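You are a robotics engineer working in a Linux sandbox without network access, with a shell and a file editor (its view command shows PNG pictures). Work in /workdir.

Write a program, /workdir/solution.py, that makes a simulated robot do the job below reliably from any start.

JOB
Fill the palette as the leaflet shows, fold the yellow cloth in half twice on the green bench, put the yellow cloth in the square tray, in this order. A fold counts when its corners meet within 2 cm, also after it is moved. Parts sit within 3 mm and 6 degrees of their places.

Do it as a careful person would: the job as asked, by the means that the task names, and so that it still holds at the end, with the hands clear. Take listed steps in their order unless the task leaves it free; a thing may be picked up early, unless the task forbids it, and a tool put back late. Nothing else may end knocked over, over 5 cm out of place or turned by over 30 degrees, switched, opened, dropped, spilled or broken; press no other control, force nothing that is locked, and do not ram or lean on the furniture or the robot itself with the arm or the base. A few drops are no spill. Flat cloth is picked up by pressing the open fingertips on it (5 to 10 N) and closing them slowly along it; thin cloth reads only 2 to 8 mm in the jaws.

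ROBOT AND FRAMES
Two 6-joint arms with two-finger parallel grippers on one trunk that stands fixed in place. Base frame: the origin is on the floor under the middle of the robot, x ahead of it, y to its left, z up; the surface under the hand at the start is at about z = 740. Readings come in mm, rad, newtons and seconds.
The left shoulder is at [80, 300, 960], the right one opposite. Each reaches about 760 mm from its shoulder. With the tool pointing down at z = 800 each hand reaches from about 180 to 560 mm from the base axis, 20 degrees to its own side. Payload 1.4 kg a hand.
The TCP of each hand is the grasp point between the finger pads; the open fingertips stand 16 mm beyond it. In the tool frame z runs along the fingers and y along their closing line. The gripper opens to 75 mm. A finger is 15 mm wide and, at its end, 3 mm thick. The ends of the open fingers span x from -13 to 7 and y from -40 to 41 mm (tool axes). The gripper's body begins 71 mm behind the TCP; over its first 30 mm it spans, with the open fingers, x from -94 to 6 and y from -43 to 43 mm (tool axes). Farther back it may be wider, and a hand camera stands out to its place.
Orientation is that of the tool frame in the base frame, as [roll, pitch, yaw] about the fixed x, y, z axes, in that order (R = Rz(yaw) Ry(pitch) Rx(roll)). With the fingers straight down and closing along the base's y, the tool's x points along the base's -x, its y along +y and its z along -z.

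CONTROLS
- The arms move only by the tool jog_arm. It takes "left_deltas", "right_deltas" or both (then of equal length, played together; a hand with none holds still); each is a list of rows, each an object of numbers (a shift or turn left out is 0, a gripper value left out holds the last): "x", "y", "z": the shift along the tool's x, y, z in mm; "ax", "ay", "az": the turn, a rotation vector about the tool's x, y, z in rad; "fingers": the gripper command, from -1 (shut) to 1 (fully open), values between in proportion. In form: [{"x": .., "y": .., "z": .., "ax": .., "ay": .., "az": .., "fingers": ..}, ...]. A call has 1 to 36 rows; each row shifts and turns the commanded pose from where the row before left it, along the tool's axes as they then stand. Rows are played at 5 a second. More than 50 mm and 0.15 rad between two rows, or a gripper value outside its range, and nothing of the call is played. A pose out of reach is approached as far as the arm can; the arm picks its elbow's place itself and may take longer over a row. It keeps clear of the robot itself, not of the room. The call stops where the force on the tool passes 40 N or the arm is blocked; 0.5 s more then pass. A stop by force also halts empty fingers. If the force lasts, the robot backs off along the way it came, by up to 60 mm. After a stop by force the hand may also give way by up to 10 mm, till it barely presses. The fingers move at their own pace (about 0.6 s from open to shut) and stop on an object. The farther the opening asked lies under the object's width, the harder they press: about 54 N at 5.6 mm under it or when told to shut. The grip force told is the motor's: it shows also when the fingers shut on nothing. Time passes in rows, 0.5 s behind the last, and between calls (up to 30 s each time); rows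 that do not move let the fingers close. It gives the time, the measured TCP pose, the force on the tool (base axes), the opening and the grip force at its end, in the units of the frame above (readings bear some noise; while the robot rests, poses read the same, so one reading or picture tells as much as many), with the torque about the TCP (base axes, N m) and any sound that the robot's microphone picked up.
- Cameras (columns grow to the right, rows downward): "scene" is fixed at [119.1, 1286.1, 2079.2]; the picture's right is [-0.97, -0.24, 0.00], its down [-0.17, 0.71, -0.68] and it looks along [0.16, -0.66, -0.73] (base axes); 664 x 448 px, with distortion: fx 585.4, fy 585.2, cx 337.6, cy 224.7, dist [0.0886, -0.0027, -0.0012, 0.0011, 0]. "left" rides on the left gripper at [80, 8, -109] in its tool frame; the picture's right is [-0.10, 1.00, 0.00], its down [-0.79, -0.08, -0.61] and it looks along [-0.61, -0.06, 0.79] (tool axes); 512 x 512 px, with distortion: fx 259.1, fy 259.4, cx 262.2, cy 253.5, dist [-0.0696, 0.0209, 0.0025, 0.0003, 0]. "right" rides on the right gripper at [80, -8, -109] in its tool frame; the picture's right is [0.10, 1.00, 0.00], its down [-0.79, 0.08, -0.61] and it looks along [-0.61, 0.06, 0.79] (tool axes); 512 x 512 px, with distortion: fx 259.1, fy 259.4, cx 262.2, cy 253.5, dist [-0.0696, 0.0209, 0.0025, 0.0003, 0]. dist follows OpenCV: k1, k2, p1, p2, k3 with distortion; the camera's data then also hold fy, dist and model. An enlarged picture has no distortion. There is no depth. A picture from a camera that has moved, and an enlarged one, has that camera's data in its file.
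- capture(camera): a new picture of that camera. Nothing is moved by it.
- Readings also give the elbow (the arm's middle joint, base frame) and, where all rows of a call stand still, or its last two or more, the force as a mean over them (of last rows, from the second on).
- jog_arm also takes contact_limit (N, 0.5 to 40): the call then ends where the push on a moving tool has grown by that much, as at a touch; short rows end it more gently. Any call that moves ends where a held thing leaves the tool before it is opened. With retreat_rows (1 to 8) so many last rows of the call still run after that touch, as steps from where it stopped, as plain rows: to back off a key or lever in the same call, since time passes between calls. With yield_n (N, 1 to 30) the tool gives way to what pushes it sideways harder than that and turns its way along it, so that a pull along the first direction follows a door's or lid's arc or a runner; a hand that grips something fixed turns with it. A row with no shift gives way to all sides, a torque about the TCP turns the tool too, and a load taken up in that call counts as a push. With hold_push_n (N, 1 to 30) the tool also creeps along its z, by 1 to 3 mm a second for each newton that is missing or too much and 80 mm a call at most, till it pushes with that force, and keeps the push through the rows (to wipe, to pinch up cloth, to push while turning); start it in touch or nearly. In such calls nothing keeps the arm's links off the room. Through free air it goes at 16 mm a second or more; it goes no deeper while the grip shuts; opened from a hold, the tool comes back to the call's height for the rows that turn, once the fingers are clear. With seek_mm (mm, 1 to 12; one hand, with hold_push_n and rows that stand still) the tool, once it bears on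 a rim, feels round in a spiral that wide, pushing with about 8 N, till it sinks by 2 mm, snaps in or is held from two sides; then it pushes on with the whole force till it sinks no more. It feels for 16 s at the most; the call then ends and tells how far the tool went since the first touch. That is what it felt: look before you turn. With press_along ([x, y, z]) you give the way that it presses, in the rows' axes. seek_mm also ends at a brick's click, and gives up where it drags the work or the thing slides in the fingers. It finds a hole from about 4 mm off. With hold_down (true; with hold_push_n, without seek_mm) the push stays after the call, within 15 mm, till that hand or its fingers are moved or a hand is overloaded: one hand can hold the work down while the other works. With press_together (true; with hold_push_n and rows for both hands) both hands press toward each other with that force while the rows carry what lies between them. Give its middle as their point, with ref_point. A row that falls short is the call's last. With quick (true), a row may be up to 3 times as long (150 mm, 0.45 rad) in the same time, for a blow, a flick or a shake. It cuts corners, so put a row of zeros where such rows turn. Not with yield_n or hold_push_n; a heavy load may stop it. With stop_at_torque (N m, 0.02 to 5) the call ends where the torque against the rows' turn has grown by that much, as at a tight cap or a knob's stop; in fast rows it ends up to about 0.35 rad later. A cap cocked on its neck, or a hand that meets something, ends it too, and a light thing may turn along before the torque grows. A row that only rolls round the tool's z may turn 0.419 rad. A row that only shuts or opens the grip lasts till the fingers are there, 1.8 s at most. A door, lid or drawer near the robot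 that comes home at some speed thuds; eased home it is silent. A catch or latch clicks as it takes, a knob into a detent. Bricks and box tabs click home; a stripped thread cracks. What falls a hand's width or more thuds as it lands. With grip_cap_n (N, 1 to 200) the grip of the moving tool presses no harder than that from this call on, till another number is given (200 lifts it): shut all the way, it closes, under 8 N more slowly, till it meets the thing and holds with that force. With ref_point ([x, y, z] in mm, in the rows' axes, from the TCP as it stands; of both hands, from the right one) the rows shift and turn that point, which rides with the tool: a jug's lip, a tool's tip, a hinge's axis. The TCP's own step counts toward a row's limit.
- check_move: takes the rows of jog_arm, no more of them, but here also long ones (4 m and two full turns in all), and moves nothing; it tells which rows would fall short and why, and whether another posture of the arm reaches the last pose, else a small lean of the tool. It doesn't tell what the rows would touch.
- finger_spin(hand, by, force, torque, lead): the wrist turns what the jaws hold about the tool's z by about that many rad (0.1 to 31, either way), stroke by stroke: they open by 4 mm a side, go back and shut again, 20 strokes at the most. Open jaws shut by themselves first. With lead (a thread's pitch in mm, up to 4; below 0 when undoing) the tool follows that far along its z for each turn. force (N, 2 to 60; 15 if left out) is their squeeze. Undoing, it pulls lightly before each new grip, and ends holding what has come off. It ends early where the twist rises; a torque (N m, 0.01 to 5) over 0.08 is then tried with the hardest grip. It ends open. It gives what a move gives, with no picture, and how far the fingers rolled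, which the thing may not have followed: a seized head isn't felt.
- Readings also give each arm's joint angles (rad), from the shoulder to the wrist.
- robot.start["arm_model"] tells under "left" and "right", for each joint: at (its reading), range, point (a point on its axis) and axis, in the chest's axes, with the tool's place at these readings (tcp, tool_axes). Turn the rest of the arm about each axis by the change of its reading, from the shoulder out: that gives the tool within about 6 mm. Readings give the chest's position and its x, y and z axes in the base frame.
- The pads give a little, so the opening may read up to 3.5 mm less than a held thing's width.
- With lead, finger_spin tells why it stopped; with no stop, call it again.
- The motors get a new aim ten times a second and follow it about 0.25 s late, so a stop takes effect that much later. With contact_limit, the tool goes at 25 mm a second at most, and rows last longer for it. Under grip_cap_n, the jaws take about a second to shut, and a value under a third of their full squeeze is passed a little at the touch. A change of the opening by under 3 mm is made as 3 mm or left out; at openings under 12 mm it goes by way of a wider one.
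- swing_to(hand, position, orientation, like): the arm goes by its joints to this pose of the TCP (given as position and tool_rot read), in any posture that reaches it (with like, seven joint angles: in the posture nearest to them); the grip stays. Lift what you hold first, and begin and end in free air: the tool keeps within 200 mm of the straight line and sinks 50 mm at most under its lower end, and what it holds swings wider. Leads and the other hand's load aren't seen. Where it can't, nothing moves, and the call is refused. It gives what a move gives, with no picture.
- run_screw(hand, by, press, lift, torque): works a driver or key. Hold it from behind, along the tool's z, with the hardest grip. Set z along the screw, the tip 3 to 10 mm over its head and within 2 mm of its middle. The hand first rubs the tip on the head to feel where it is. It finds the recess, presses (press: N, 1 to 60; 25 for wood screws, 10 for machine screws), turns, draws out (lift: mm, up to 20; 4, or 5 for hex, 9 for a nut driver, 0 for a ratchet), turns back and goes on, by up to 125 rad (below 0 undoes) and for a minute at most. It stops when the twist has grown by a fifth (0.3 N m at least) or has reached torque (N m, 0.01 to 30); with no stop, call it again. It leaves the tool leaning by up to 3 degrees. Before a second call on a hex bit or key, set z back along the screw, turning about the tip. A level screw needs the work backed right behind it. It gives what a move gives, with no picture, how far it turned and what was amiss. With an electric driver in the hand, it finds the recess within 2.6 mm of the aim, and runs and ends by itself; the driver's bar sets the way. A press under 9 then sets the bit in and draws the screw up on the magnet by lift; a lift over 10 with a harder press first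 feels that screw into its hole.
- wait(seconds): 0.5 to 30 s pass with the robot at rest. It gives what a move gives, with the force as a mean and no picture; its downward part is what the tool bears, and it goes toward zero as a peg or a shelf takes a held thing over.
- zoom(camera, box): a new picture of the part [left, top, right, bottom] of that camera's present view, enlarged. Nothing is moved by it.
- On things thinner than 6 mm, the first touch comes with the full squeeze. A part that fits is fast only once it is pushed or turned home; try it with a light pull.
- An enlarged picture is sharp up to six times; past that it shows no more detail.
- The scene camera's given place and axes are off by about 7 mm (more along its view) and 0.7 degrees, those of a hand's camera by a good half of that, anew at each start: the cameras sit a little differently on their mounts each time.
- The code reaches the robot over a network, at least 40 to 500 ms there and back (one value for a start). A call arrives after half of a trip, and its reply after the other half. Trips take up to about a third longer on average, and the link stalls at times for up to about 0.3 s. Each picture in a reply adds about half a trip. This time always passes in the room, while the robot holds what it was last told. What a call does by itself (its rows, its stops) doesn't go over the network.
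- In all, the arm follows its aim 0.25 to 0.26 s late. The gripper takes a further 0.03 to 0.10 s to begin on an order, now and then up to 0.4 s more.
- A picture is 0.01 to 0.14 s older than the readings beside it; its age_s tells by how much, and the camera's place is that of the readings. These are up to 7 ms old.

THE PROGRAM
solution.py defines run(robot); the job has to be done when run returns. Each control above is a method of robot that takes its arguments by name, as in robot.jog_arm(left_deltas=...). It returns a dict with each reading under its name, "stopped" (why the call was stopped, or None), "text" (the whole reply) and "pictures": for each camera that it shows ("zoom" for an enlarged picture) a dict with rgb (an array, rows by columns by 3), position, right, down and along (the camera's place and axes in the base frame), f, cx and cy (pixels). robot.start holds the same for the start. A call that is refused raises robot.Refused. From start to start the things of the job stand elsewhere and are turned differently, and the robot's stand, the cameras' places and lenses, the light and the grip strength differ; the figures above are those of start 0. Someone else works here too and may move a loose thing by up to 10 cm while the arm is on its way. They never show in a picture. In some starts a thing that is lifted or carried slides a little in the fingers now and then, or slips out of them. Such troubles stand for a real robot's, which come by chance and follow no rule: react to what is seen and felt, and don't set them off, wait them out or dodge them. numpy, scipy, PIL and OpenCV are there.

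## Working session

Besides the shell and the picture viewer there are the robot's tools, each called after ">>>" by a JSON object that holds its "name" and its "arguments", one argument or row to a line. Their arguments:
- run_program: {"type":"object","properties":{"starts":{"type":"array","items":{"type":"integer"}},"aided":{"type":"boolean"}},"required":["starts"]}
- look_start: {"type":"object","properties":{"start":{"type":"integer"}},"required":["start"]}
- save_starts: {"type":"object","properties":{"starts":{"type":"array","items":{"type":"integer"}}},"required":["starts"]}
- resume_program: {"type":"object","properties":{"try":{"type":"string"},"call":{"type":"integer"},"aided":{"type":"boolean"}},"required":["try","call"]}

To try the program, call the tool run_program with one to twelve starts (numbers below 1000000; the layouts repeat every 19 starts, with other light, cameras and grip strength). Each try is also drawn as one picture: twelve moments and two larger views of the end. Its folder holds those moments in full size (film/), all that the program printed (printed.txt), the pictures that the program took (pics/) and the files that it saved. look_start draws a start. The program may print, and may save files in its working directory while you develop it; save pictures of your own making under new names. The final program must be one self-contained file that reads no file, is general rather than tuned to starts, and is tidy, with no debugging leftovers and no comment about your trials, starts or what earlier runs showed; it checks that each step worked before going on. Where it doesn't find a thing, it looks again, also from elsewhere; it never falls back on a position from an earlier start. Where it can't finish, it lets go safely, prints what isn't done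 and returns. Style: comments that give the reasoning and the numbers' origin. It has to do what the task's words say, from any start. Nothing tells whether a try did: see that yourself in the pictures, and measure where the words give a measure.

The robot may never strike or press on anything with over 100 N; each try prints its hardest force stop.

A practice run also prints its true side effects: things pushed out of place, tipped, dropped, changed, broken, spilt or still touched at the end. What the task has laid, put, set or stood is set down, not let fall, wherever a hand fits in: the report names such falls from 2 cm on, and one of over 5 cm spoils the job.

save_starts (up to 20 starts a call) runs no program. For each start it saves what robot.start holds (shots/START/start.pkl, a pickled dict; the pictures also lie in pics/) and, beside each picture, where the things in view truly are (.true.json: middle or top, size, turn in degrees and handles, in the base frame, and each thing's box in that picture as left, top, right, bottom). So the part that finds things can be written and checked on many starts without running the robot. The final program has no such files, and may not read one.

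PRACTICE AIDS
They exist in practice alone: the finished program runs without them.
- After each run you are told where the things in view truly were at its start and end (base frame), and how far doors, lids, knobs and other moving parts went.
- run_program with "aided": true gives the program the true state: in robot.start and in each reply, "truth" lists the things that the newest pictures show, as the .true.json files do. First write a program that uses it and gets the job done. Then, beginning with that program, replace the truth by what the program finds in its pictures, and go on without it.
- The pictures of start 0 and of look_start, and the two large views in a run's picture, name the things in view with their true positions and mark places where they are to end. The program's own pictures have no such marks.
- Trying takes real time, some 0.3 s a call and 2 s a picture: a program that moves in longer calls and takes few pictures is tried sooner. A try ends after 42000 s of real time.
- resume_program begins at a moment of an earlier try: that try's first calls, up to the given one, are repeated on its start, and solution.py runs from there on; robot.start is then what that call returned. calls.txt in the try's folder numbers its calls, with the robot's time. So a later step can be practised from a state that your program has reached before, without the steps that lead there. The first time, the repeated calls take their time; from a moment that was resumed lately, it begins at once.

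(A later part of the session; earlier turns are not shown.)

```bash
cd /workdir; cat src/35_bench.py src/60_clothsee.py
```

```text
# ------------------------------------------------------------------ the bench

# Under white light the bench has a hue of 85 to 110 degrees and a saturation near 0.18; board
# and tray have 30 to 35 and 0.4 to 0.55, the cloth 37 to 50 (60 in a glare) and 0.6 or more.
TIPS = np.array([1.0, 0.0, 16.0])  # the middle of the fingertips' ends, in tool axes


def hue_and_saturation(colour):
    hsv = cv2.cvtColor(np.asarray(colour, np.float32).reshape(-1, 1, 3), cv2.COLOR_RGB2HSV).reshape(np.shape(colour))
    return hsv[..., 0], hsv[..., 1]


def materials(view):
    """Masks of the bench's green, of wood and of the cloth's yellow."""
    hue, saturation = hue_and_saturation(blur(view.colour, 0.7))
    clear = view.clear_of_hand()
    green = (hue > 62) & (hue < 135) & (saturation > 0.085) & (saturation < 0.32)
    yellow = (hue < 64) & (saturation > np.interp(hue, [33, 38, 50], [1.0, 0.55, 0.38]))
    wood = (hue > 27) & (hue < 42) & (saturation > 0.25) & (saturation < 0.66) & ~yellow
    return green & clear, wood & clear, yellow & clear


def depth_inside(mask, cell):
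    """How far (mm) each cell of a mask lies from its edge."""
    return cv2.distanceTransform(mask.astype(np.uint8), cv2.DIST_L2, cv2.DIST_MASK_PRECISE) * cell


def largest_part(mask):
    labels, count = ndimage.label(mask)
    return labels == np.bincount(labels.ravel(), minlength=2)[1:].argmax() + 1


def on_tips(point, R):
    """The TCP pose that puts the fingertips at a point."""
    return pose(point - R @ TIPS, R)


def tips_of(T):
    return apply(T, TIPS)


class Bench:
    """Maps of the bench, from pictures that both hands take from high above it."""

    grid = Grid((100, -600), (860, 760), 3.0)

    def __init__(self, views, palette):
        self.views, grid = views, self.grid
        votes = np.zeros((5,) + grid.shape)
        for view in views:
            green, wood, yellow = materials(view)
            # At half a pan's height, a cell is free air if bench or board shows behind it.
            for index, (mask, height) in enumerate([(green, 0), (wood, 9), (yellow, 5), (green | wood, 14), (view.clear_of_hand(), 14)]):
                votes[index] += view.from_above(mask, grid, BENCH + height)
        green, self.wood, yellow, free = votes[:4] > 0.5 * np.maximum(votes[4], 1)
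        self.bare = ndimage.binary_opening(votes[0] > 0.5, iterations=2)
        self.cloth = largest_part(ndimage.binary_opening(yellow, iterations=2))
        self.to_cloth = depth_inside(~self.cloth, grid.cell)
        points = grid.points(PALETTE_TOP)
        local = apply(inverse(palette), points)
        self.palette = within(local[..., 0], local[..., 1], np.add(PALETTE_HALF, 4))
        x, y = points[..., 0], points[..., 1]
        self.near = np.percentile(np.where(green, x, np.inf).min(1)[green.any(1)], 30)
        self.right_end = np.percentile(np.where(green, y, np.inf).min(0)[green.any(0)], 30)
        # All else that stands there is either large, as the leaflet and the shelves are, or may be a pan.
        standing = ~free & ~self.palette & (self.to_cloth > 6)
        solid = depth_inside(depth_inside(~standing, grid.cell) < 7, grid.cell) > 40
        self.large = depth_inside(~solid, grid.cell) < 36
        self.small = standing & ~self.large & (x > self.near)
        self.far = ndimage.minimum_filter1d(np.where(self.large & (x > 450), x, x.max()).min(1), 11)

    def has_room(self, points):
        """Whether points are clear of what stands at the back; the leaflet leans back by 0.73 mm a mm."""
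        far = np.interp(points[:, 1], self.grid.low[1] + np.arange(len(self.far)) * self.grid.cell, self.far)
        return np.all(points[:, 0] < far + 0.6 * (points[:, 2] - BENCH))

    def allows(self, arm, T, floor=BENCH + 30, margin=0.05, opening=JAW):
        """Whether the arm reaches T, with the hand's body above `floor` and all of the hand in free room."""
        body = apply(T, hand_points(opening)[4:])
        return body[:, 2].min() > floor and hand_is_clear(arm, T, BENCH - 25, margin, opening) and self.has_room(body)


def survey(rig, palette):
    """Looks over the whole bench with both hands, near to far, and parks them."""
    views = []
    rig.move_both({arm: [above(arm)] for arm in rig.arms}, opening=JAW)
    for x, z, lean in ((250, 1020, 0.0), (380, 1000, 0.15), (460, 1020, 0.42)):
        rig.move_both({arm: [pose([x, y, z], hand_down(0, lean))] for arm, y in zip(rig.arms, (330, -180))})
        views += [rig.look(arm) for arm in rig.arms]
    rig.move(rig.right, parked(rig.right))
    return Bench(views, palette)


def above(arm, height=BENCH + 130, T=None):
    """A pose, or the present one, raised till the fingertips are at a height; far out it also draws back."""
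    low = arm.goal if T is None else T
    T = shifted(low, UP * max(0, height - tips_of(low)[2]))
    while arm.slack(T) < 0.02 and norm(T[:2, 3] - arm.base[:2]) > 300:
        T = shifted(T, -5 * level(heading(T[:3, 3] - arm.base)))
    return T if arm.slack(T) >= 0 else arm.within_reach(low)


def draw_back(rig):
    """Raises both hands, and takes those that are near the middle out toward their own sides."""
    rig.move_both({arm: [above(arm, BENCH + 100)] for arm in rig.arms})
    rig.move_both({arm: [above(arm, BENCH + 130, shifted(arm.goal, [0, arm.side * max(0, 200 - arm.side * arm.goal[1, 3]), 0]))] for arm in rig.arms})


def step_aside(rig, arm, by):
    """After a mishap: lifts a hand off what it is at and takes it toward its own side, as far as it gets."""
    arm.aim = arm.read
    for shift in ([0, arm.side * 8, 45], [0, arm.side * by, 30]):
        rig.play({arm: [arm.within_reach(shifted(arm.pose, shift))]}, step=25)


def hover(rig, bench, arm, point, distance, turn=0.0):
    """Brings a hand's camera to look at a point from as steeply above as it gets; tells whether it could."""
    outward = heading(point - arm.base)
    for lean in np.arange(0, 0.9, 0.08):
        for yaw in (turn, turn + 0.9, turn - 0.9, 1.7, -1.7):
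            T = camera_on(arm, hand_down(outward + yaw, lean, outward), point, distance, (0, -0.55))
            if tips_of(T)[2] > BENCH + 70 and bench.allows(arm, T, BENCH + 90, 0.08):
                rig.move(arm, above(arm, min(tips_of(T)[2], BENCH + 100)), T)
                return True
    return False


def leaning(arm, tips, yaw, margin=0.08):
    """The fingertips at a point, the hand turned to `yaw` and leant outward no more than the reach needs."""
    for lean in np.arange(0, 1.5, 0.05):
        T = on_tips(tips, hand_down(yaw, lean, heading(tips - arm.base)))
        if arm.slack(T) > margin:
            return T
    raise Disturbed("a point is out of reach")


def yaw_of(T):
    return heading(np.cross(T[:3, 1], UP))


def stances(bench, arm, tips, across):
    """The poses with the fingertips on a point and the jaws closing along a heading, each with its cost."""
    for yaw in (across - np.pi / 2, across + np.pi / 2):
        for lean in np.arange(-0.49, 0.71, 0.07):
            T = on_tips(tips, hand_down(yaw, lean))
            if bench.allows(arm, T, BENCH + 25, 0.07) and arm.slack(shifted(T, UP * 35)) > 0.02:
                yield abs(lean) + 0.2 * abs(arm.joints(T)[5]), T


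def stance(bench, arm, tips, across):
    return min(stances(bench, arm, tips, across), key=lambda each: each[0], default=(0, None))[1]


def eased(arm, T):
    """A stance, leant about its closing line till the arm has room to press and to lift there."""
    for lean in sorted(np.arange(-6, 7) * 0.05, key=abs):
        leant = on_tips(tips_of(T), T[:3, :3] @ rot_y(lean))
        if min(arm.slack(shifted(leant, UP * up)) for up in (-5, 25)) > 0.04:
            return leant
    raise Disturbed("a point is out of reach")


def pitched(T, way, angle):
    """A pose turned about its fingertips, so that the hand leans toward a level direction."""
    return on_tips(tips_of(T), rot(np.cross(UP, way) * angle) @ T[:3, :3])


def tilt_for(step, opening):
    """The tilt at which one fingertip stands `step` mm lower than the other; by 0.17 rad the cloth is caught."""
    return min(np.arctan2(step, opening + 3), 0.17)


def bearing(arm, T, force):
    """The pose to command, so that the soft joints hold the hand at T while its fingertips bear on something with a force."""
    q = arm.motors_for(T)
    levers = np.array([tips_of(arm.forward(q + turn)) - tips_of(arm.forward(q)) for turn in np.eye(6) * 1e-4]) / 1e-4
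    return arm.true_of(arm.forward(q + levers @ force / 1000 / STIFFNESS))


def pinch(rig, arm, T, opening, force, way=None, step=0.0, lead=None):
    """Presses the open fingertips on cloth from close above, and shuts them slowly along it.

    A level hand takes only the top layer. To take all layers at a rim that is `step` mm thick, the
    outer finger is kept that much lower, on the bench, and ploughs `way` toward the inner one.
    """
    way = level(heading(T[:3, 1])) if way is None else way
    T = pitched(T, -way, tilt_for(step, opening))
    rig.move(arm, shifted(T, UP * 10), step=20, opening=opening)
    rig.settle({arm: shifted(T, UP * 10)}, 1.5, 3)
    rig.play({arm: [shifted(T, -UP * 2)]}, step=6)
    # A command that only goes down would also push the hand some 20 mm away from its shoulder.
    push = 0 * UP if lead is None else way * lead - UP * force * 0.85
    if lead is not None:
        rig.play({arm: [bearing(arm, T, push)]}, step=6, loaded=True)
    down, forward, axis = np.array([-UP, way * (step > 0), np.cross(way, UP)]) @ T[:3, :3]

    def press(widths, turns):
        rows = [row(forward * go / 2, axis * turn, width) for width, turn, go in zip(widths, turns, -np.diff(widths, prepend=widths[0]))]
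        return rig.send({arm: rows}, hold_push_n=force, press_along=down.tolist(), ref_point=TIPS.tolist())

    press([opening] * (7 if lead is None else 4), [0] * 7)  # the soft joints take two seconds to build up the push, and tilt the hand as they do
    down_at = arm.pose
    for _ in range(3):
        widths = [opening, *np.linspace(opening, 0, int(opening / 4) + 1), 0]  # the jaws mangle steps under 3 mm
        tilt = np.arcsin(arm.pose[2, 1] * np.sign(arm.pose[:3, 1] @ way))
        stopped = press(widths, np.diff([tilt] + [tilt_for(step, width) for width in widths]))
        # The robot takes a ridge that shifts in the jaws for a thing that it has lost, and stops.
        if "left the tool" not in (stopped or ""):
            break
        opening = arm.width
    arm.opening, arm.aim = 0, arm.read_of(bearing(arm, arm.pose, push))
    return down_at


def iron(rig, bench, arm, rim, way):
    """Strokes the top layer flat along `way` and out over a rim: the hind finger holds the cloth while the jaws open."""
    widths, force = np.linspace(14, JAW, 13), 6.0
    T = stance(bench, arm, rim + way * (12 - JAW / 2), heading(way))
    if T is None:
        raise Disturbed("the cloth's rim is out of reach")
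    # The stroke tilts the hand by 0.05 rad onto the front finger; if that bears the more, it drags all of the cloth along.
    T = pitched(shifted(T, -way * np.ptp(widths) / 2), -way, 0.06)
    rig.move(arm, above(arm, rim[2] + 45), above(arm, rim[2] + 45, T), shifted(T, UP * 16), opening=widths[0])
    rig.settle({arm: shifted(T, UP * 16)}, 2, 2)
    rig.play({arm: [T]}, step=6)
    rig.play({arm: [bearing(arm, shifted(T, UP * 2), -UP * force * 0.85)]}, step=6, loaded=True)
    down, forward, axis = np.array([-UP, way, np.cross(way, UP)]) @ T[:3, :3]
    for part in ([widths[0]] * 4, [*widths, JAW]):
        a = arm.pose  #dev
        rows = [row(forward * go / 2, axis * 0.03 * go / np.ptp(widths), width) for width, go in zip(part, np.diff(part, prepend=part[0]))]
        rig.send({arm: rows}, hold_push_n=force, press_along=down.tolist(), ref_point=TIPS.tolist())
    tl = lambda P: round(float(np.arcsin(P[2, 1] * np.sign(P[:3, 1] @ way))), 3); note('  IRON', arm.name, tl(a), tl(arm.pose), 'down', tips_of(a) - tips_of(T), 'slid', tips_of(arm.pose) - tips_of(a), 'lean', round(np.arccos(-T[2, 2]), 2)); report('   swept')  #dev
    arm.opening, arm.aim = JAW, arm.read_of(bearing(arm, arm.pose, -UP * force * 0.85))
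    rig.play({arm: [above(arm, tips_of(arm.pose)[2] + 12, arm.pose)]}, step=10)
    rig.move(arm, above(arm, rim[2] + 55, arm.pose))


def draw_cloth_aside(rig, bench, height):
    """Takes the cloth where it is widest, and draws it to a bare place away from the pans."""
    grid, points = bench.grid, bench.grid.points(BENCH)
    middle = points[np.unravel_index(depth_inside(bench.cloth, grid.cell).argmax(), grid.shape)]
    taken = depth_inside(bench.bare | (bench.to_cloth < 12), grid.cell) < 12
    # A hidden pan most likely lies under the cloth's side that is toward the palette.
    cost = 2.0 * taken + (bench.to_cloth < 35) * np.clip(0.3 + (points[..., 1] - middle[1]) / 100, 0, 1.5)
    moves = []
    for by in (length * level(angle) for length in (70, 100, 130) for angle in np.arange(0, 2 * np.pi, 0.25)):
        for arm in rig.arms:
            if norm((middle + by - arm.base)[:2]) < 540 and 270 < (middle + by)[0] < 510:
                moves.append((grid.sample(cost, points[bench.cloth] + by).mean() + norm(middle - arm.base) / 5000, arm, by))
    _, arm, by = min(moves, key=lambda move: move[0], default=(0, None, None))
    T = arm and stance(bench, arm, middle, heading(cv2.PCACompute(points[bench.cloth], None)[1][0]) + np.pi / 2)
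    if T is None:
        raise Disturbed("the hand can't get at the cloth")
    note('aside', arm.name, middle, by)  #dev
    rig.move(rig.other(arm), above(rig.other(arm)), parked(rig.other(arm)))
    rig.move(arm, above(arm), above(arm, BENCH + 90, T), opening=55)
    pinch(rig, arm, T, 55, 5.0)
    rig.play({arm: [leaning(arm, middle + share * by + UP * z, yaw_of(T)) for share, z in ((0, height), (1, height), (1, 12))]}, step=25)
    rig.fingers([arm], 55)
    rig.move(arm, above(arm), parked(arm))


# ------------------------------------------------------------------ seeing the cloth

SIDE = 308.0           # of the square cloth, measured on pictures of it spread out
CLOTH_TOP = BENCH + 1.5


class Tip:
    """A point of the cloth's outline in one picture, as it would lie if it were flat on the bench."""

    def __init__(self, view, one, other):
        """`one` and `other` are the outline's points on its two sides, from the tip outward."""
        lines = []
        for side in (one[3:], other[3:]):
            middle = side.mean(0)
            along = np.linalg.svd(side - middle)[2][0]
            lines.append((middle, along * np.sign(along @ (side[-1] - side[0]))))
        (a, self.first), (b, self.second) = lines
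        meet = a + self.first * np.linalg.lstsq(np.column_stack([self.first, -self.second]), b - a, rcond=None)[0][0]
        self.blunt = norm(meet - one[0])
        self.bent = max(np.std(np.cross(side - middle, along)[:, 2]) for side, (middle, along) in zip((one[3:], other[3:]), lines))
        self.point = meet if self.blunt < 3 else one[0]
        self.inward = unit(self.first + self.second)
        self.angle = np.arccos(np.clip(self.first @ self.second, -1, 1))
        self.view = view
        # A real corner that lies flat is square, straight to 0.25 mm and sharp to 1.5 mm; the end of a fold is rounder.
        self.doubt = (abs(self.angle - np.pi / 2) / (35 * DEG) + max(0, self.bent - 0.25) / 0.5 + max(0, self.blunt - 1.5) / 1.5)


def tips_in(view, reach=22):
    """The pointed parts of the cloth's outline, each judged by `reach` mm on both sides."""
    yellow = cv2.morphologyEx(materials(view)[2].astype(np.uint8), cv2.MORPH_OPEN, np.ones((2, 2), np.uint8))
    clear = cv2.erode(view.clear_of_hand().astype(np.uint8), np.ones((5, 5), np.uint8), borderValue=0)
    tips = []
    for contour in cv2.findContours(yellow, cv2.RETR_EXTERNAL, cv2.CHAIN_APPROX_NONE)[0]:
        if cv2.contourArea(contour) < 1000:
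            continue
        pixels = ndimage.gaussian_filter1d(contour[:, 0].astype(float), 1.0, axis=0, mode="wrap")
        points = view.on_plane(pixels, CLOTH_TOP)
        run = np.r_[0, np.cumsum(norm(np.diff(points, axis=0)))]
        steps = np.arange(0, run[-1], 1.0)
        free = np.interp(steps, run, sample(clear, pixels)) > 0.99
        points = np.column_stack([np.interp(steps, run, column) for column in points.T])
        sense = np.sign(np.cross(points, np.roll(points, -1, axis=0))[:, 2].sum())
        turn = 0
        for span in (reach // 3, reach):
            back, ahead = points - np.roll(points, span, axis=0), np.roll(points, -span, axis=0) - points
            turn = turn + sense * np.arctan2(np.cross(back, ahead)[:, 2], (back * ahead).sum(1)) / 2
        peaks = (turn == ndimage.maximum_filter1d(turn, reach, mode="wrap")) & (turn > 45 * DEG)
        for index in np.flatnonzero(peaks & ndimage.minimum_filter1d(free, reach + 1, mode="wrap")):
            sides = [(index + way * np.arange(reach)) % len(points) for way in (-1, 1)]
            tips.append(Tip(view, *(points[side[free[side]]] for side in sides)))
    return tips


def crossing(sightings):
    """Where the rays (view, point on the bench) meet, and by how much they miss that place."""
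    across = [np.eye(3) - np.outer(ray, ray) for ray in (unit(point - view.pose[:3, 3]) for view, point in sightings)]
    points = [point for _, point in sightings]
    lowest = 0.003 * np.outer(UP, UP)  # a lone ray ends on the bench
    meet = np.linalg.solve(sum(across) + lowest, sum(A @ point for A, point in zip(across, points)) + lowest @ points[0])
    return meet, max(norm(A @ (meet - point)) for A, point in zip(across, points))


class Corner:
    """Where the rays to some tips meet, and how doubtful it is that a real corner lies flat there."""

    def __init__(self, tips):
        self.point, self.miss = crossing([(tip.view, tip.point) for tip in tips])
        self.height = self.point[2] - CLOTH_TOP
        self.inward = unit(sum(tip.inward for tip in tips))
        lone = len({tip.view.arm for tip in tips}) == 1
        self.doubt = np.median([tip.doubt for tip in tips]) + max(0, self.height - 6) / 15 + 0.7 * lone
        self.point[2] = BENCH


class End:
    """A place to take the cloth by: a `flat` corner, or else something pointed. Its merit tells how likely a corner is in it."""

    def __init__(self, point, inward, merit, flat=False, height=0.0):
        self.point, self.inward, self.merit, self.flat, self.height = point, inward, merit, flat, max(height, 0)

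    def forms(self):
        """A flat corner whose edge the hand doesn't get at can still be taken like any pointed end."""
        return [self, End(self.point, self.inward, self.merit, False, self.height)] if self.flat else [self]


class Cloth:
    """The cloth as pictures from several places show it."""

    grid = Grid((100, -600), (800, 600), 2.0)

    def __init__(self, views):
        grid = self.grid
        yellow, other = np.zeros((2,) + grid.shape)
        for view in views:
            mask = ndimage.binary_fill_holes(materials(view)[2])
            yellow += view.from_above(mask, grid, CLOTH_TOP)
            other += view.from_above(view.clear_of_hand(4) & ~mask, grid, CLOTH_TOP)
        self.mask = ndimage.binary_fill_holes(largest_part(ndimage.binary_opening(yellow > other + 0.4, iterations=2)))
        self.points = grid.points(BENCH)[self.mask]
        self.area = len(self.points) * grid.cell ** 2
        if self.area < 4000:
            raise Disturbed("the cloth is nowhere to be seen")
        self.middle = self.points.mean(0)
        self.whole = (yellow + other)[ndimage.binary_dilation(self.mask, iterations=2)].min() > 0.3
        to_cloth = depth_inside(~self.mask, grid.cell)
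        tips = sorted((tip for view in views for tip in tips_in(view) if grid.sample(to_cloth, tip.point[None])[0] < 25), key=lambda tip: tip.doubt)
        self.corners = []
        while tips:
            same = [tips.pop(0)]
            for tip in sorted(tips, key=lambda tip: norm(tip.point - same[0].point)):
                joined = Corner(same + [tip])
                if all(tip.view is not each.view for each in same) and tip.inward @ same[0].inward > 0.6 and joined.miss < 5 and -12 < joined.height < 50:
                    same.append(tip)
                    tips.remove(tip)
            if all(norm(Corner(same).point - corner.point) > 12 for corner in self.corners):
                self.corners.append(Corner(same))

    def frame(self):
        """The corners of the smallest rectangle round the cloth: near right, far right, far left, near left."""
        box = np.array([at_height(xy, BENCH) for xy in cv2.boxPoints(cv2.minAreaRect(self.points[:, :2].astype(np.float32)))])
        return np.array(sorted(box, key=lambda corner: heading(corner - box.mean(0))))

    def axes(self):
        """The directions of the frame's sides: to the left, and away from the robot."""
        frame = self.frame()
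        way = unit(frame[2] + frame[3] - frame[0] - frame[1])
        return way, np.cross(way, UP)

    def lies_as(self, length, width):
        """Whether the outline fills a rectangle of about that size; the round of a fold adds some millimetres."""
        frame = self.frame()
        sides = np.sort(norm(frame[:2] - frame[1:3]))
        return np.abs(sides - [width + 5, length + 5]).max() < 25 and self.area > 0.8 * sides.prod()

    def corner_near(self, point, within):
        return min((corner for corner in self.corners if norm(corner.point - point) < within), key=lambda corner: corner.doubt, default=None)

    def ends(self):
        """Flat corners, the narrow lobes that the corners of a heap roll up into, and what else is pointed."""
        grid, places, ends = self.grid, self.grid.points(BENCH), []
        # A disc of 30 mm radius that is moved about in the outline gets within 13 mm of a square corner.
        core = depth_inside(self.mask, grid.cell) > 30
        beyond = (depth_inside(~core, grid.cell) - 30) * self.mask
        labels, count = ndimage.label(beyond > 4)
        for cell in ndimage.maximum_position(beyond, labels, range(1, count + 1)):
            if beyond[cell] > 15 and core.any():
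                point = places[cell]
                last = places[(labels == labels[cell]) & (beyond > beyond[cell] - 15)].mean(0)
                inward = unit(min(places[core], key=lambda place: norm(place - last)) - last)
                ends.append(End(last + inward * ((point - last) @ inward), inward, np.interp(beyond[cell], [15, 24, 45], [0.8, 1.2, 1.5])))
        for corner in self.corners:
            wedge = corner.point + 55 * np.array([level(heading(corner.inward) + turn) for turn in (-0.5, 0, 0.5)])
            flat = corner.doubt < 2 and grid.sample(self.mask, wedge).min() > 0.5
            merit = np.interp(corner.doubt, [0.6, 2, 6], [1.5, 0.6, 0.2]) if flat else np.interp(corner.doubt, [2, 6], [0.5, 0.2])
            rivals = [end for end in ends if norm(end.point - corner.point) < 35]
            if all(end.merit < merit + 0.3 * flat for end in rivals):
                ends = [end for end in ends if end not in rivals] + [End(corner.point, corner.inward, merit, flat, corner.height)]
        return ends


def see_cloth(rig, middle):
    """Both hands look down on the cloth, on its near part and on its far part."""
    draw_back(rig)
    for _ in range(3):
        views = []
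        for x in np.clip(middle[0] + np.array([-105, 10]), [255, 300], [400, 470]):
            places = {arm: np.array([x, np.clip(middle[1], -130, 130) + arm.side * 150, 1000]) for arm in rig.arms}
            rig.move_both({arm: [leaning(arm, place, 0.0)] for arm, place in places.items()}, opening=JAW)
            views += [rig.look(arm, middle, 470) for arm in rig.arms]
        cloth = Cloth(views)
        if cloth.whole and norm(cloth.middle - middle) < 110:
            break
        middle = cloth.middle
    return cloth


def yellow_near(view, point, reach):
    """The places level with a point, and within a reach of it, at which a picture shows the nearest piece of cloth."""
    grid, z = Grid(point - reach, point + reach, 0.6), max(point[2], CLOTH_TOP)
    places = grid.points(z)
    distance = norm(places - point)
    yellow = ndimage.binary_opening(view.from_above(materials(view)[2], grid, z) > 0.5, iterations=2) & (distance < reach)
    labels, _ = ndimage.label(yellow)
    return places[yellow & (labels == labels.flat[np.where(yellow, distance, np.inf).argmin()])]


def outermost(view, point, outward, reach, band=np.inf):
    """The cloth's last point along a direction, near a point and within a band about the line through it; or None."""
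    places = yellow_near(view, point, reach)
    places = places[abs((places - point) @ np.cross(UP, outward)) < band]
    if len(places) < 50:
        return None
    along = places @ outward
    last = places[along > along.max() - 0.7].mean(0)
    return last if norm(last - point) < reach - 4 else None


def rims_in(view, yellow):
    """Mask of the thin lines and sharp steps in the cloth; stains and shadows are softer or shorter."""
    bright = view.colour[..., :2].sum(2)
    bright = bright / np.sqrt(blur(bright, 6) + 20)  # grain grows with the root of the brightness
    x, y = np.mgrid[-9:10, -9:10]
    fine, soft = np.zeros((2,) + bright.shape)
    for angle in np.arange(12) * np.pi / 12:
        for lines, width in ((fine, 1.2), (soft, 3.0)):
            across, along = (x * np.cos(angle) + y * np.sin(angle)) / width, (y * np.cos(angle) - x * np.sin(angle)) / 3.5
            bell = np.exp(-(across ** 2 + along ** 2) / 2)
            kernel = bell * (across ** 2 - (bell * across ** 2).sum() / bell.sum()) / bell.sum()
            np.maximum(lines, abs(cv2.filter2D(bright, -1, kernel)), out=lines)
    labels, _ = ndimage.label(fine > 2 * np.median(fine[yellow]) + 0.3 * ndimage.maximum_filter(soft, 5), np.ones((3, 3)))
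    lengths = np.array([0] + [np.hypot(*[part.stop - part.start for part in box]) for box in ndimage.find_objects(labels)])
    return (lengths > 26)[labels]


def stacked_corners(view, corner, outward):
    """The corners that a close picture shows where several ought to meet, the top one first; None if no flat one lies on top.

    The top corner is the tip of the outermost wedge of cloth that no rim crosses. The others show in the outline.
    """
    tint = blur(view.colour[..., 0] - view.colour[..., 2], 0.8)  # the cloth tints the shadow beside it, but only faintly
    yellow = materials(view)[2] & (tint > 0.3 * ndimage.maximum_filter(tint, 9)) & (tint > 0.17 * ndimage.maximum_filter(tint, 45))
    yellow = ndimage.binary_fill_holes(largest_part(ndimage.binary_opening(yellow, iterations=2)))
    if not yellow.any():
        return None
    grid, z = Grid(corner - 100, corner + 100, 0.5), CLOTH_TOP + 4
    places = grid.points(z)
    cloth, hidden = view.from_above(yellow, grid, z) > 0.5, view.from_above(view.clear_of_hand(4), grid, z) < 0.5
    disc = cv2.getStructuringElement(cv2.MORPH_ELLIPSE, (31, 31))  # a stain at the rim bites a notch out of the outline
    whole = cv2.morphologyEx(cloth.astype(np.uint8), cv2.MORPH_CLOSE, disc)
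    smooth = cloth & (view.from_above(rims_in(view, yellow), grid, z) < 0.3)
    wedge = np.zeros((281, 281), np.float32)
    cv2.fillConvexPoly(wedge, np.int32([140.5 - cells * level(heading(outward) + turn)[:2] for cells, turn in ((0, 0), (124, -0.42), (124, 0.42))]), 1)
    fits = smooth & (cv2.filter2D((~smooth & ~hidden).astype(np.float32), -1, wedge) < 2.5)
    if not fits.any():
        return None
    columns, rows = max(cv2.findContours(whole, cv2.RETR_EXTERNAL, cv2.CHAIN_APPROX_NONE)[0], key=len)[:, 0].T
    outline, share = places[rows, columns], blur(whole, 5)[rows, columns]
    seen = ~ndimage.binary_dilation(hidden, iterations=8)[rows, columns] & (norm(outline - corner) < 55)
    if not seen.any():
        return None
    # Cloth fills half of the ring round a point of a straight edge, a quarter of that round a corner.
    sharp = seen & (share == ndimage.minimum_filter1d(share, 25, mode="wrap")) & (share < 0.42)
    top, last = (points[(points @ outward).argmax()] for points in (places[fits], outline[seen]))
    return np.vstack([top + outward * 1.5, last, outline[sharp]])
```

```bash
cd /workdir; grep -n "def " src_056/70_fold.py src_059/70_fold.py src_060/70_fold.py | cut -c1-150
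```

```text
src_056/70_fold.py:18:def extents(arm, T):
src_056/70_fold.py:29:    def __init__(self, end, turn):
src_056/70_fold.py:39:    def moved_by(self, view):
src_056/70_fold.py:54:    def __init__(self, rig, palette):
src_056/70_fold.py:73:    def look_round(self):
src_056/70_fold.py:78:    def move_tray(self, goal, within, turn):
src_056/70_fold.py:95:    def plan_room(self):
src_056/70_fold.py:113:    def out_from_tray(self, points):
src_056/70_fold.py:119:    def ways_to(self, arm, hold):
src_056/70_fold.py:131:    def grips_for(self, holds):
src_056/70_fold.py:149:    def is_fresh(self, point):
src_056/70_fold.py:152:    def pairs(self):
src_056/70_fold.py:170:    def catch(self, arm, T, hold):
src_056/70_fold.py:199:    def take(self, holds):
src_056/70_fold.py:211:    def let_go(self, arms, opening=30):
src_056/70_fold.py:215:    def put_down(self):
src_056/70_fold.py:230:    def span(self):
src_056/70_fold.py:233:    def offset(self):
src_056/70_fold.py:237:    def holding(self, arm, tips, along=0.0):
src_056/70_fold.py:245:    def carry(self, half, *stations, step=25, **options):
src_056/70_fold.py:252:    def hang(self, x):
src_056/70_fold.py:264:    def stretch(self, half, most, x):
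src_056/70_fold.py:277:    def swing(self, half, hem, way, *stations):
src_056/70_fold.py:284:    def lay_out(self, half, way):
src_056/70_fold.py:293:    def peel(self, arm, length):
src_056/70_fold.py:298:        def draw(*stations):
src_056/70_fold.py:320:    def take_edge(self):
src_056/70_fold.py:326:        def corners_at(*points):
src_056/70_fold.py:331:        def hold(arm, corner, inward, way):
src_056/70_fold.py:334:        def take_both(corners, line, way):
src_056/70_fold.py:354:    def spread(self):
src_056/70_fold.py:369:    def take_top(self, arm, near, across, thickest):
src_056/70_fold.py:388:    def trail(self, arm, *stations):
src_056/70_fold.py:396:    def fetch(self):
src_056/70_fold.py:408:    def sight_hem(self, guesses, reach):
src_056/70_fold.py:414:    def over_hem(self, corners, half, *stations, step=20):
src_056/70_fold.py:424:    def lay_hem(self, half):
src_056/70_fold.py:442:    def let_unroll(self, poses, way):
src_056/70_fold.py:454:    def fold_once(self, half):
src_056/70_fold.py:474:    def pat_border(self, start, end):
src_056/70_fold.py:487:    def gap_at(self, arm):
src_056/70_fold.py:513:    def open_up(self):
src_056/70_fold.py:528:    def sideways(self, arm, tips, way, pitch=0.0, lean=0.0):
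src_056/70_fold.py:536:    def ploughing(self, arm, rim, way, opening, lean):
src_056/70_fold.py:546:    def plough(self, arm, corner, along, way, least, lean=0.0):
src_056/70_fold.py:574:    def sight_corner(self, arm, guess, way, onward, reach):
src_056/70_fold.py:585:    def fold_again(self):
src_056/70_fold.py:616:        def over(short, up):
src_056/70_fold.py:622:        def go(*stations, step=22):
src_056/70_fold.py:650:    def put_in_tray(self):
src_056/70_fold.py:675:    def advance(self, stalled):
src_056/70_fold.py:709:    def fold_into_tray(self):
src_059/70_fold.py:19:def extents(arm, T):
src_059/70_fold.py:30:    def __init__(self, end, turn):
src_059/70_fold.py:40:    def moved_by(self, view):
src_059/70_fold.py:55:    def __init__(self, rig, palette):
src_059/70_fold.py:74:    def look_round(self):
src_059/70_fold.py:79:    def move_tray(self, goal, within, turn):
src_059/70_fold.py:96:    def plan_room(self):
src_059/70_fold.py:114:    def out_from_tray(self, points):
src_059/70_fold.py:120:    def ways_to(self, arm, hold):
src_059/70_fold.py:132:    def grips_for(self, holds):
src_059/70_fold.py:150:    def is_fresh(self, point):
src_059/70_fold.py:153:    def pairs(self):
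src_059/70_fold.py:171:    def catch(self, arm, T, hold):
src_059/70_fold.py:200:    def take(self, holds):
src_059/70_fold.py:212:    def let_go(self, arms, opening=30):
src_059/70_fold.py:216:    def put_down(self):
src_059/70_fold.py:231:    def span(self):
src_059/70_fold.py:234:    def offset(self):
src_059/70_fold.py:238:    def holding(self, arm, tips, along=0.0):
src_059/70_fold.py:246:    def carry(self, half, *stations, step=25, **options):
src_059/70_fold.py:253:    def hang(self, x):
src_059/70_fold.py:265:    def stretch(self, half, most, x):
src_059/70_fold.py:278:    def swing(self, half, hem, way, *stations):
src_059/70_fold.py:285:    def lay_out(self, half, way):
src_059/70_fold.py:294:    def peel(self, arm, length):
src_059/70_fold.py:299:        def draw(*stations):
src_059/70_fold.py:321:    def take_edge(self):
src_059/70_fold.py:327:        def corners_at(*points):
src_059/70_fold.py:332:        def hold(arm, corner, inward, way):
src_059/70_fold.py:335:        def take_both(corners, line, way):
src_059/70_fold.py:355:    def spread(self):
src_059/70_fold.py:370:    def take_top(self, arm, near, across, thickest):
src_059/70_fold.py:389:    def trail(self, arm, *stations):
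src_059/70_fold.py:397:    def fetch(self):
src_059/70_fold.py:409:    def sight_hem(self, guesses, reach):
src_059/70_fold.py:415:    def over_hem(self, corners, half, *stations, step=20):
src_059/70_fold.py:425:    def lay_hem(self, half):
src_059/70_fold.py:443:    def let_unroll(self, poses, way):
src_059/70_fold.py:455:    def fold_once(self, half):
src_059/70_fold.py:480:    def gap_at(self, arm):
src_059/70_fold.py:506:    def open_up(self):
src_059/70_fold.py:521:    def sideways(self, arm, tips, way, pitch=0.0, lean=0.0):
src_059/70_fold.py:529:    def ploughing(self, arm, rim, way, opening, lean):
src_059/70_fold.py:539:    def plough(self, arm, corner, along, way, least, lean=0.0):
src_059/70_fold.py:567:    def sight_corner(self, arm, guess, way, onward, reach):
src_059/70_fold.py:578:    def fold_again(self):
src_059/70_fold.py:609:        def over(short, up):
src_059/70_fold.py:615:        def go(*stations, step=22):
src_059/70_fold.py:644:    def put_in_tray(self):
src_059/70_fold.py:669:    def advance(self, stalled):
src_059/70_fold.py:703:    def fold_into_tray(self):
src_060/70_fold.py:23:def extents(arm, T):
src_060/70_fold.py:34:    def __init__(self, end, turn=0.0, aside=13.0):
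src_060/70_fold.py:44:    def moved_by(self, view):
src_060/70_fold.py:59:    def __init__(self, rig, palette):
src_060/70_fold.py:78:    def look_round(self):
src_060/70_fold.py:83:    def move_tray(self, goal, within, turn):
src_060/70_fold.py:100:    def plan_room(self):
src_060/70_fold.py:118:    def out_from_tray(self, points):
src_060/70_fold.py:124:    def ways_to(self, arm, hold):
src_060/70_fold.py:136:    def grips_for(self, holds):
src_060/70_fold.py:154:    def is_fresh(self, point):
src_060/70_fold.py:157:    def pairs(self):
src_060/70_fold.py:175:    def catch(self, arm, T, hold):
src_060/70_fold.py:206:    def take(self, holds):
src_060/70_fold.py:218:    def let_go(self, arms, opening=30):
src_060/70_fold.py:222:    def put_down(self):
src_060/70_fold.py:237:    def span(self):
src_060/70_fold.py:240:    def offset(self):
src_060/70_fold.py:244:    def holding(self, arm, tips, along=0.0):
src_060/70_fold.py:252:    def carry(self, half, *stations, step=25, **options):
src_060/70_fold.py:259:    def hang(self, x):
src_060/70_fold.py:271:    def stretch(self, half, most, x):
src_060/70_fold.py:284:    def swing(self, half, hem, way, *stations):
src_060/70_fold.py:291:    def lay_out(self, half, way):
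src_060/70_fold.py:300:    def peel(self, arm, length):
src_060/70_fold.py:305:        def draw(*stations):
src_060/70_fold.py:327:    def take_edge(self):
src_060/70_fold.py:333:        def corners_at(*points):
src_060/70_fold.py:338:        def hold(arm, corner, inward, way):
src_060/70_fold.py:341:        def take_both(corners, line, way):
src_060/70_fold.py:361:    def spread(self):
src_060/70_fold.py:376:    def take_top(self, arm, near, thickest):
src_060/70_fold.py:397:    def fetch(self):
src_060/70_fold.py:412:    def sight_hem(self, guesses, reach):
src_060/70_fold.py:418:    def over_hem(self, corners, half, *stations, step=20):
src_060/70_fold.py:428:    def lay_hem(self, half):
src_060/70_fold.py:446:    def let_unroll(self, poses, way):
src_060/70_fold.py:458:    def fold_once(self, half):
src_060/70_fold.py:483:    def gap_at(self, arm):
src_060/70_fold.py:509:    def open_up(self):
src_060/70_fold.py:527:    def sideways(self, arm, tips, way, pitch=0.0, lean=0.0):
src_060/70_fold.py:535:    def ploughing(self, arm, rim, way, opening, beyond, lean):
src_060/70_fold.py:545:    def plough(self, arm, corner, along, way, least, manner=RIM, lean=0.0):
src_060/70_fold.py:573:    def sight_corner(self, arm, guess, way, onward, reach):
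src_060/70_fold.py:584:    def fold_again(self):
src_060/70_fold.py:615:        def over(short, up):
src_060/70_fold.py:621:        def go(*stations, step=22):
src_060/70_fold.py:653:    def put_in_tray(self):
src_060/70_fold.py:678:    def advance(self, stalled):
src_060/70_fold.py:715:    def fold_into_tray(self):
```

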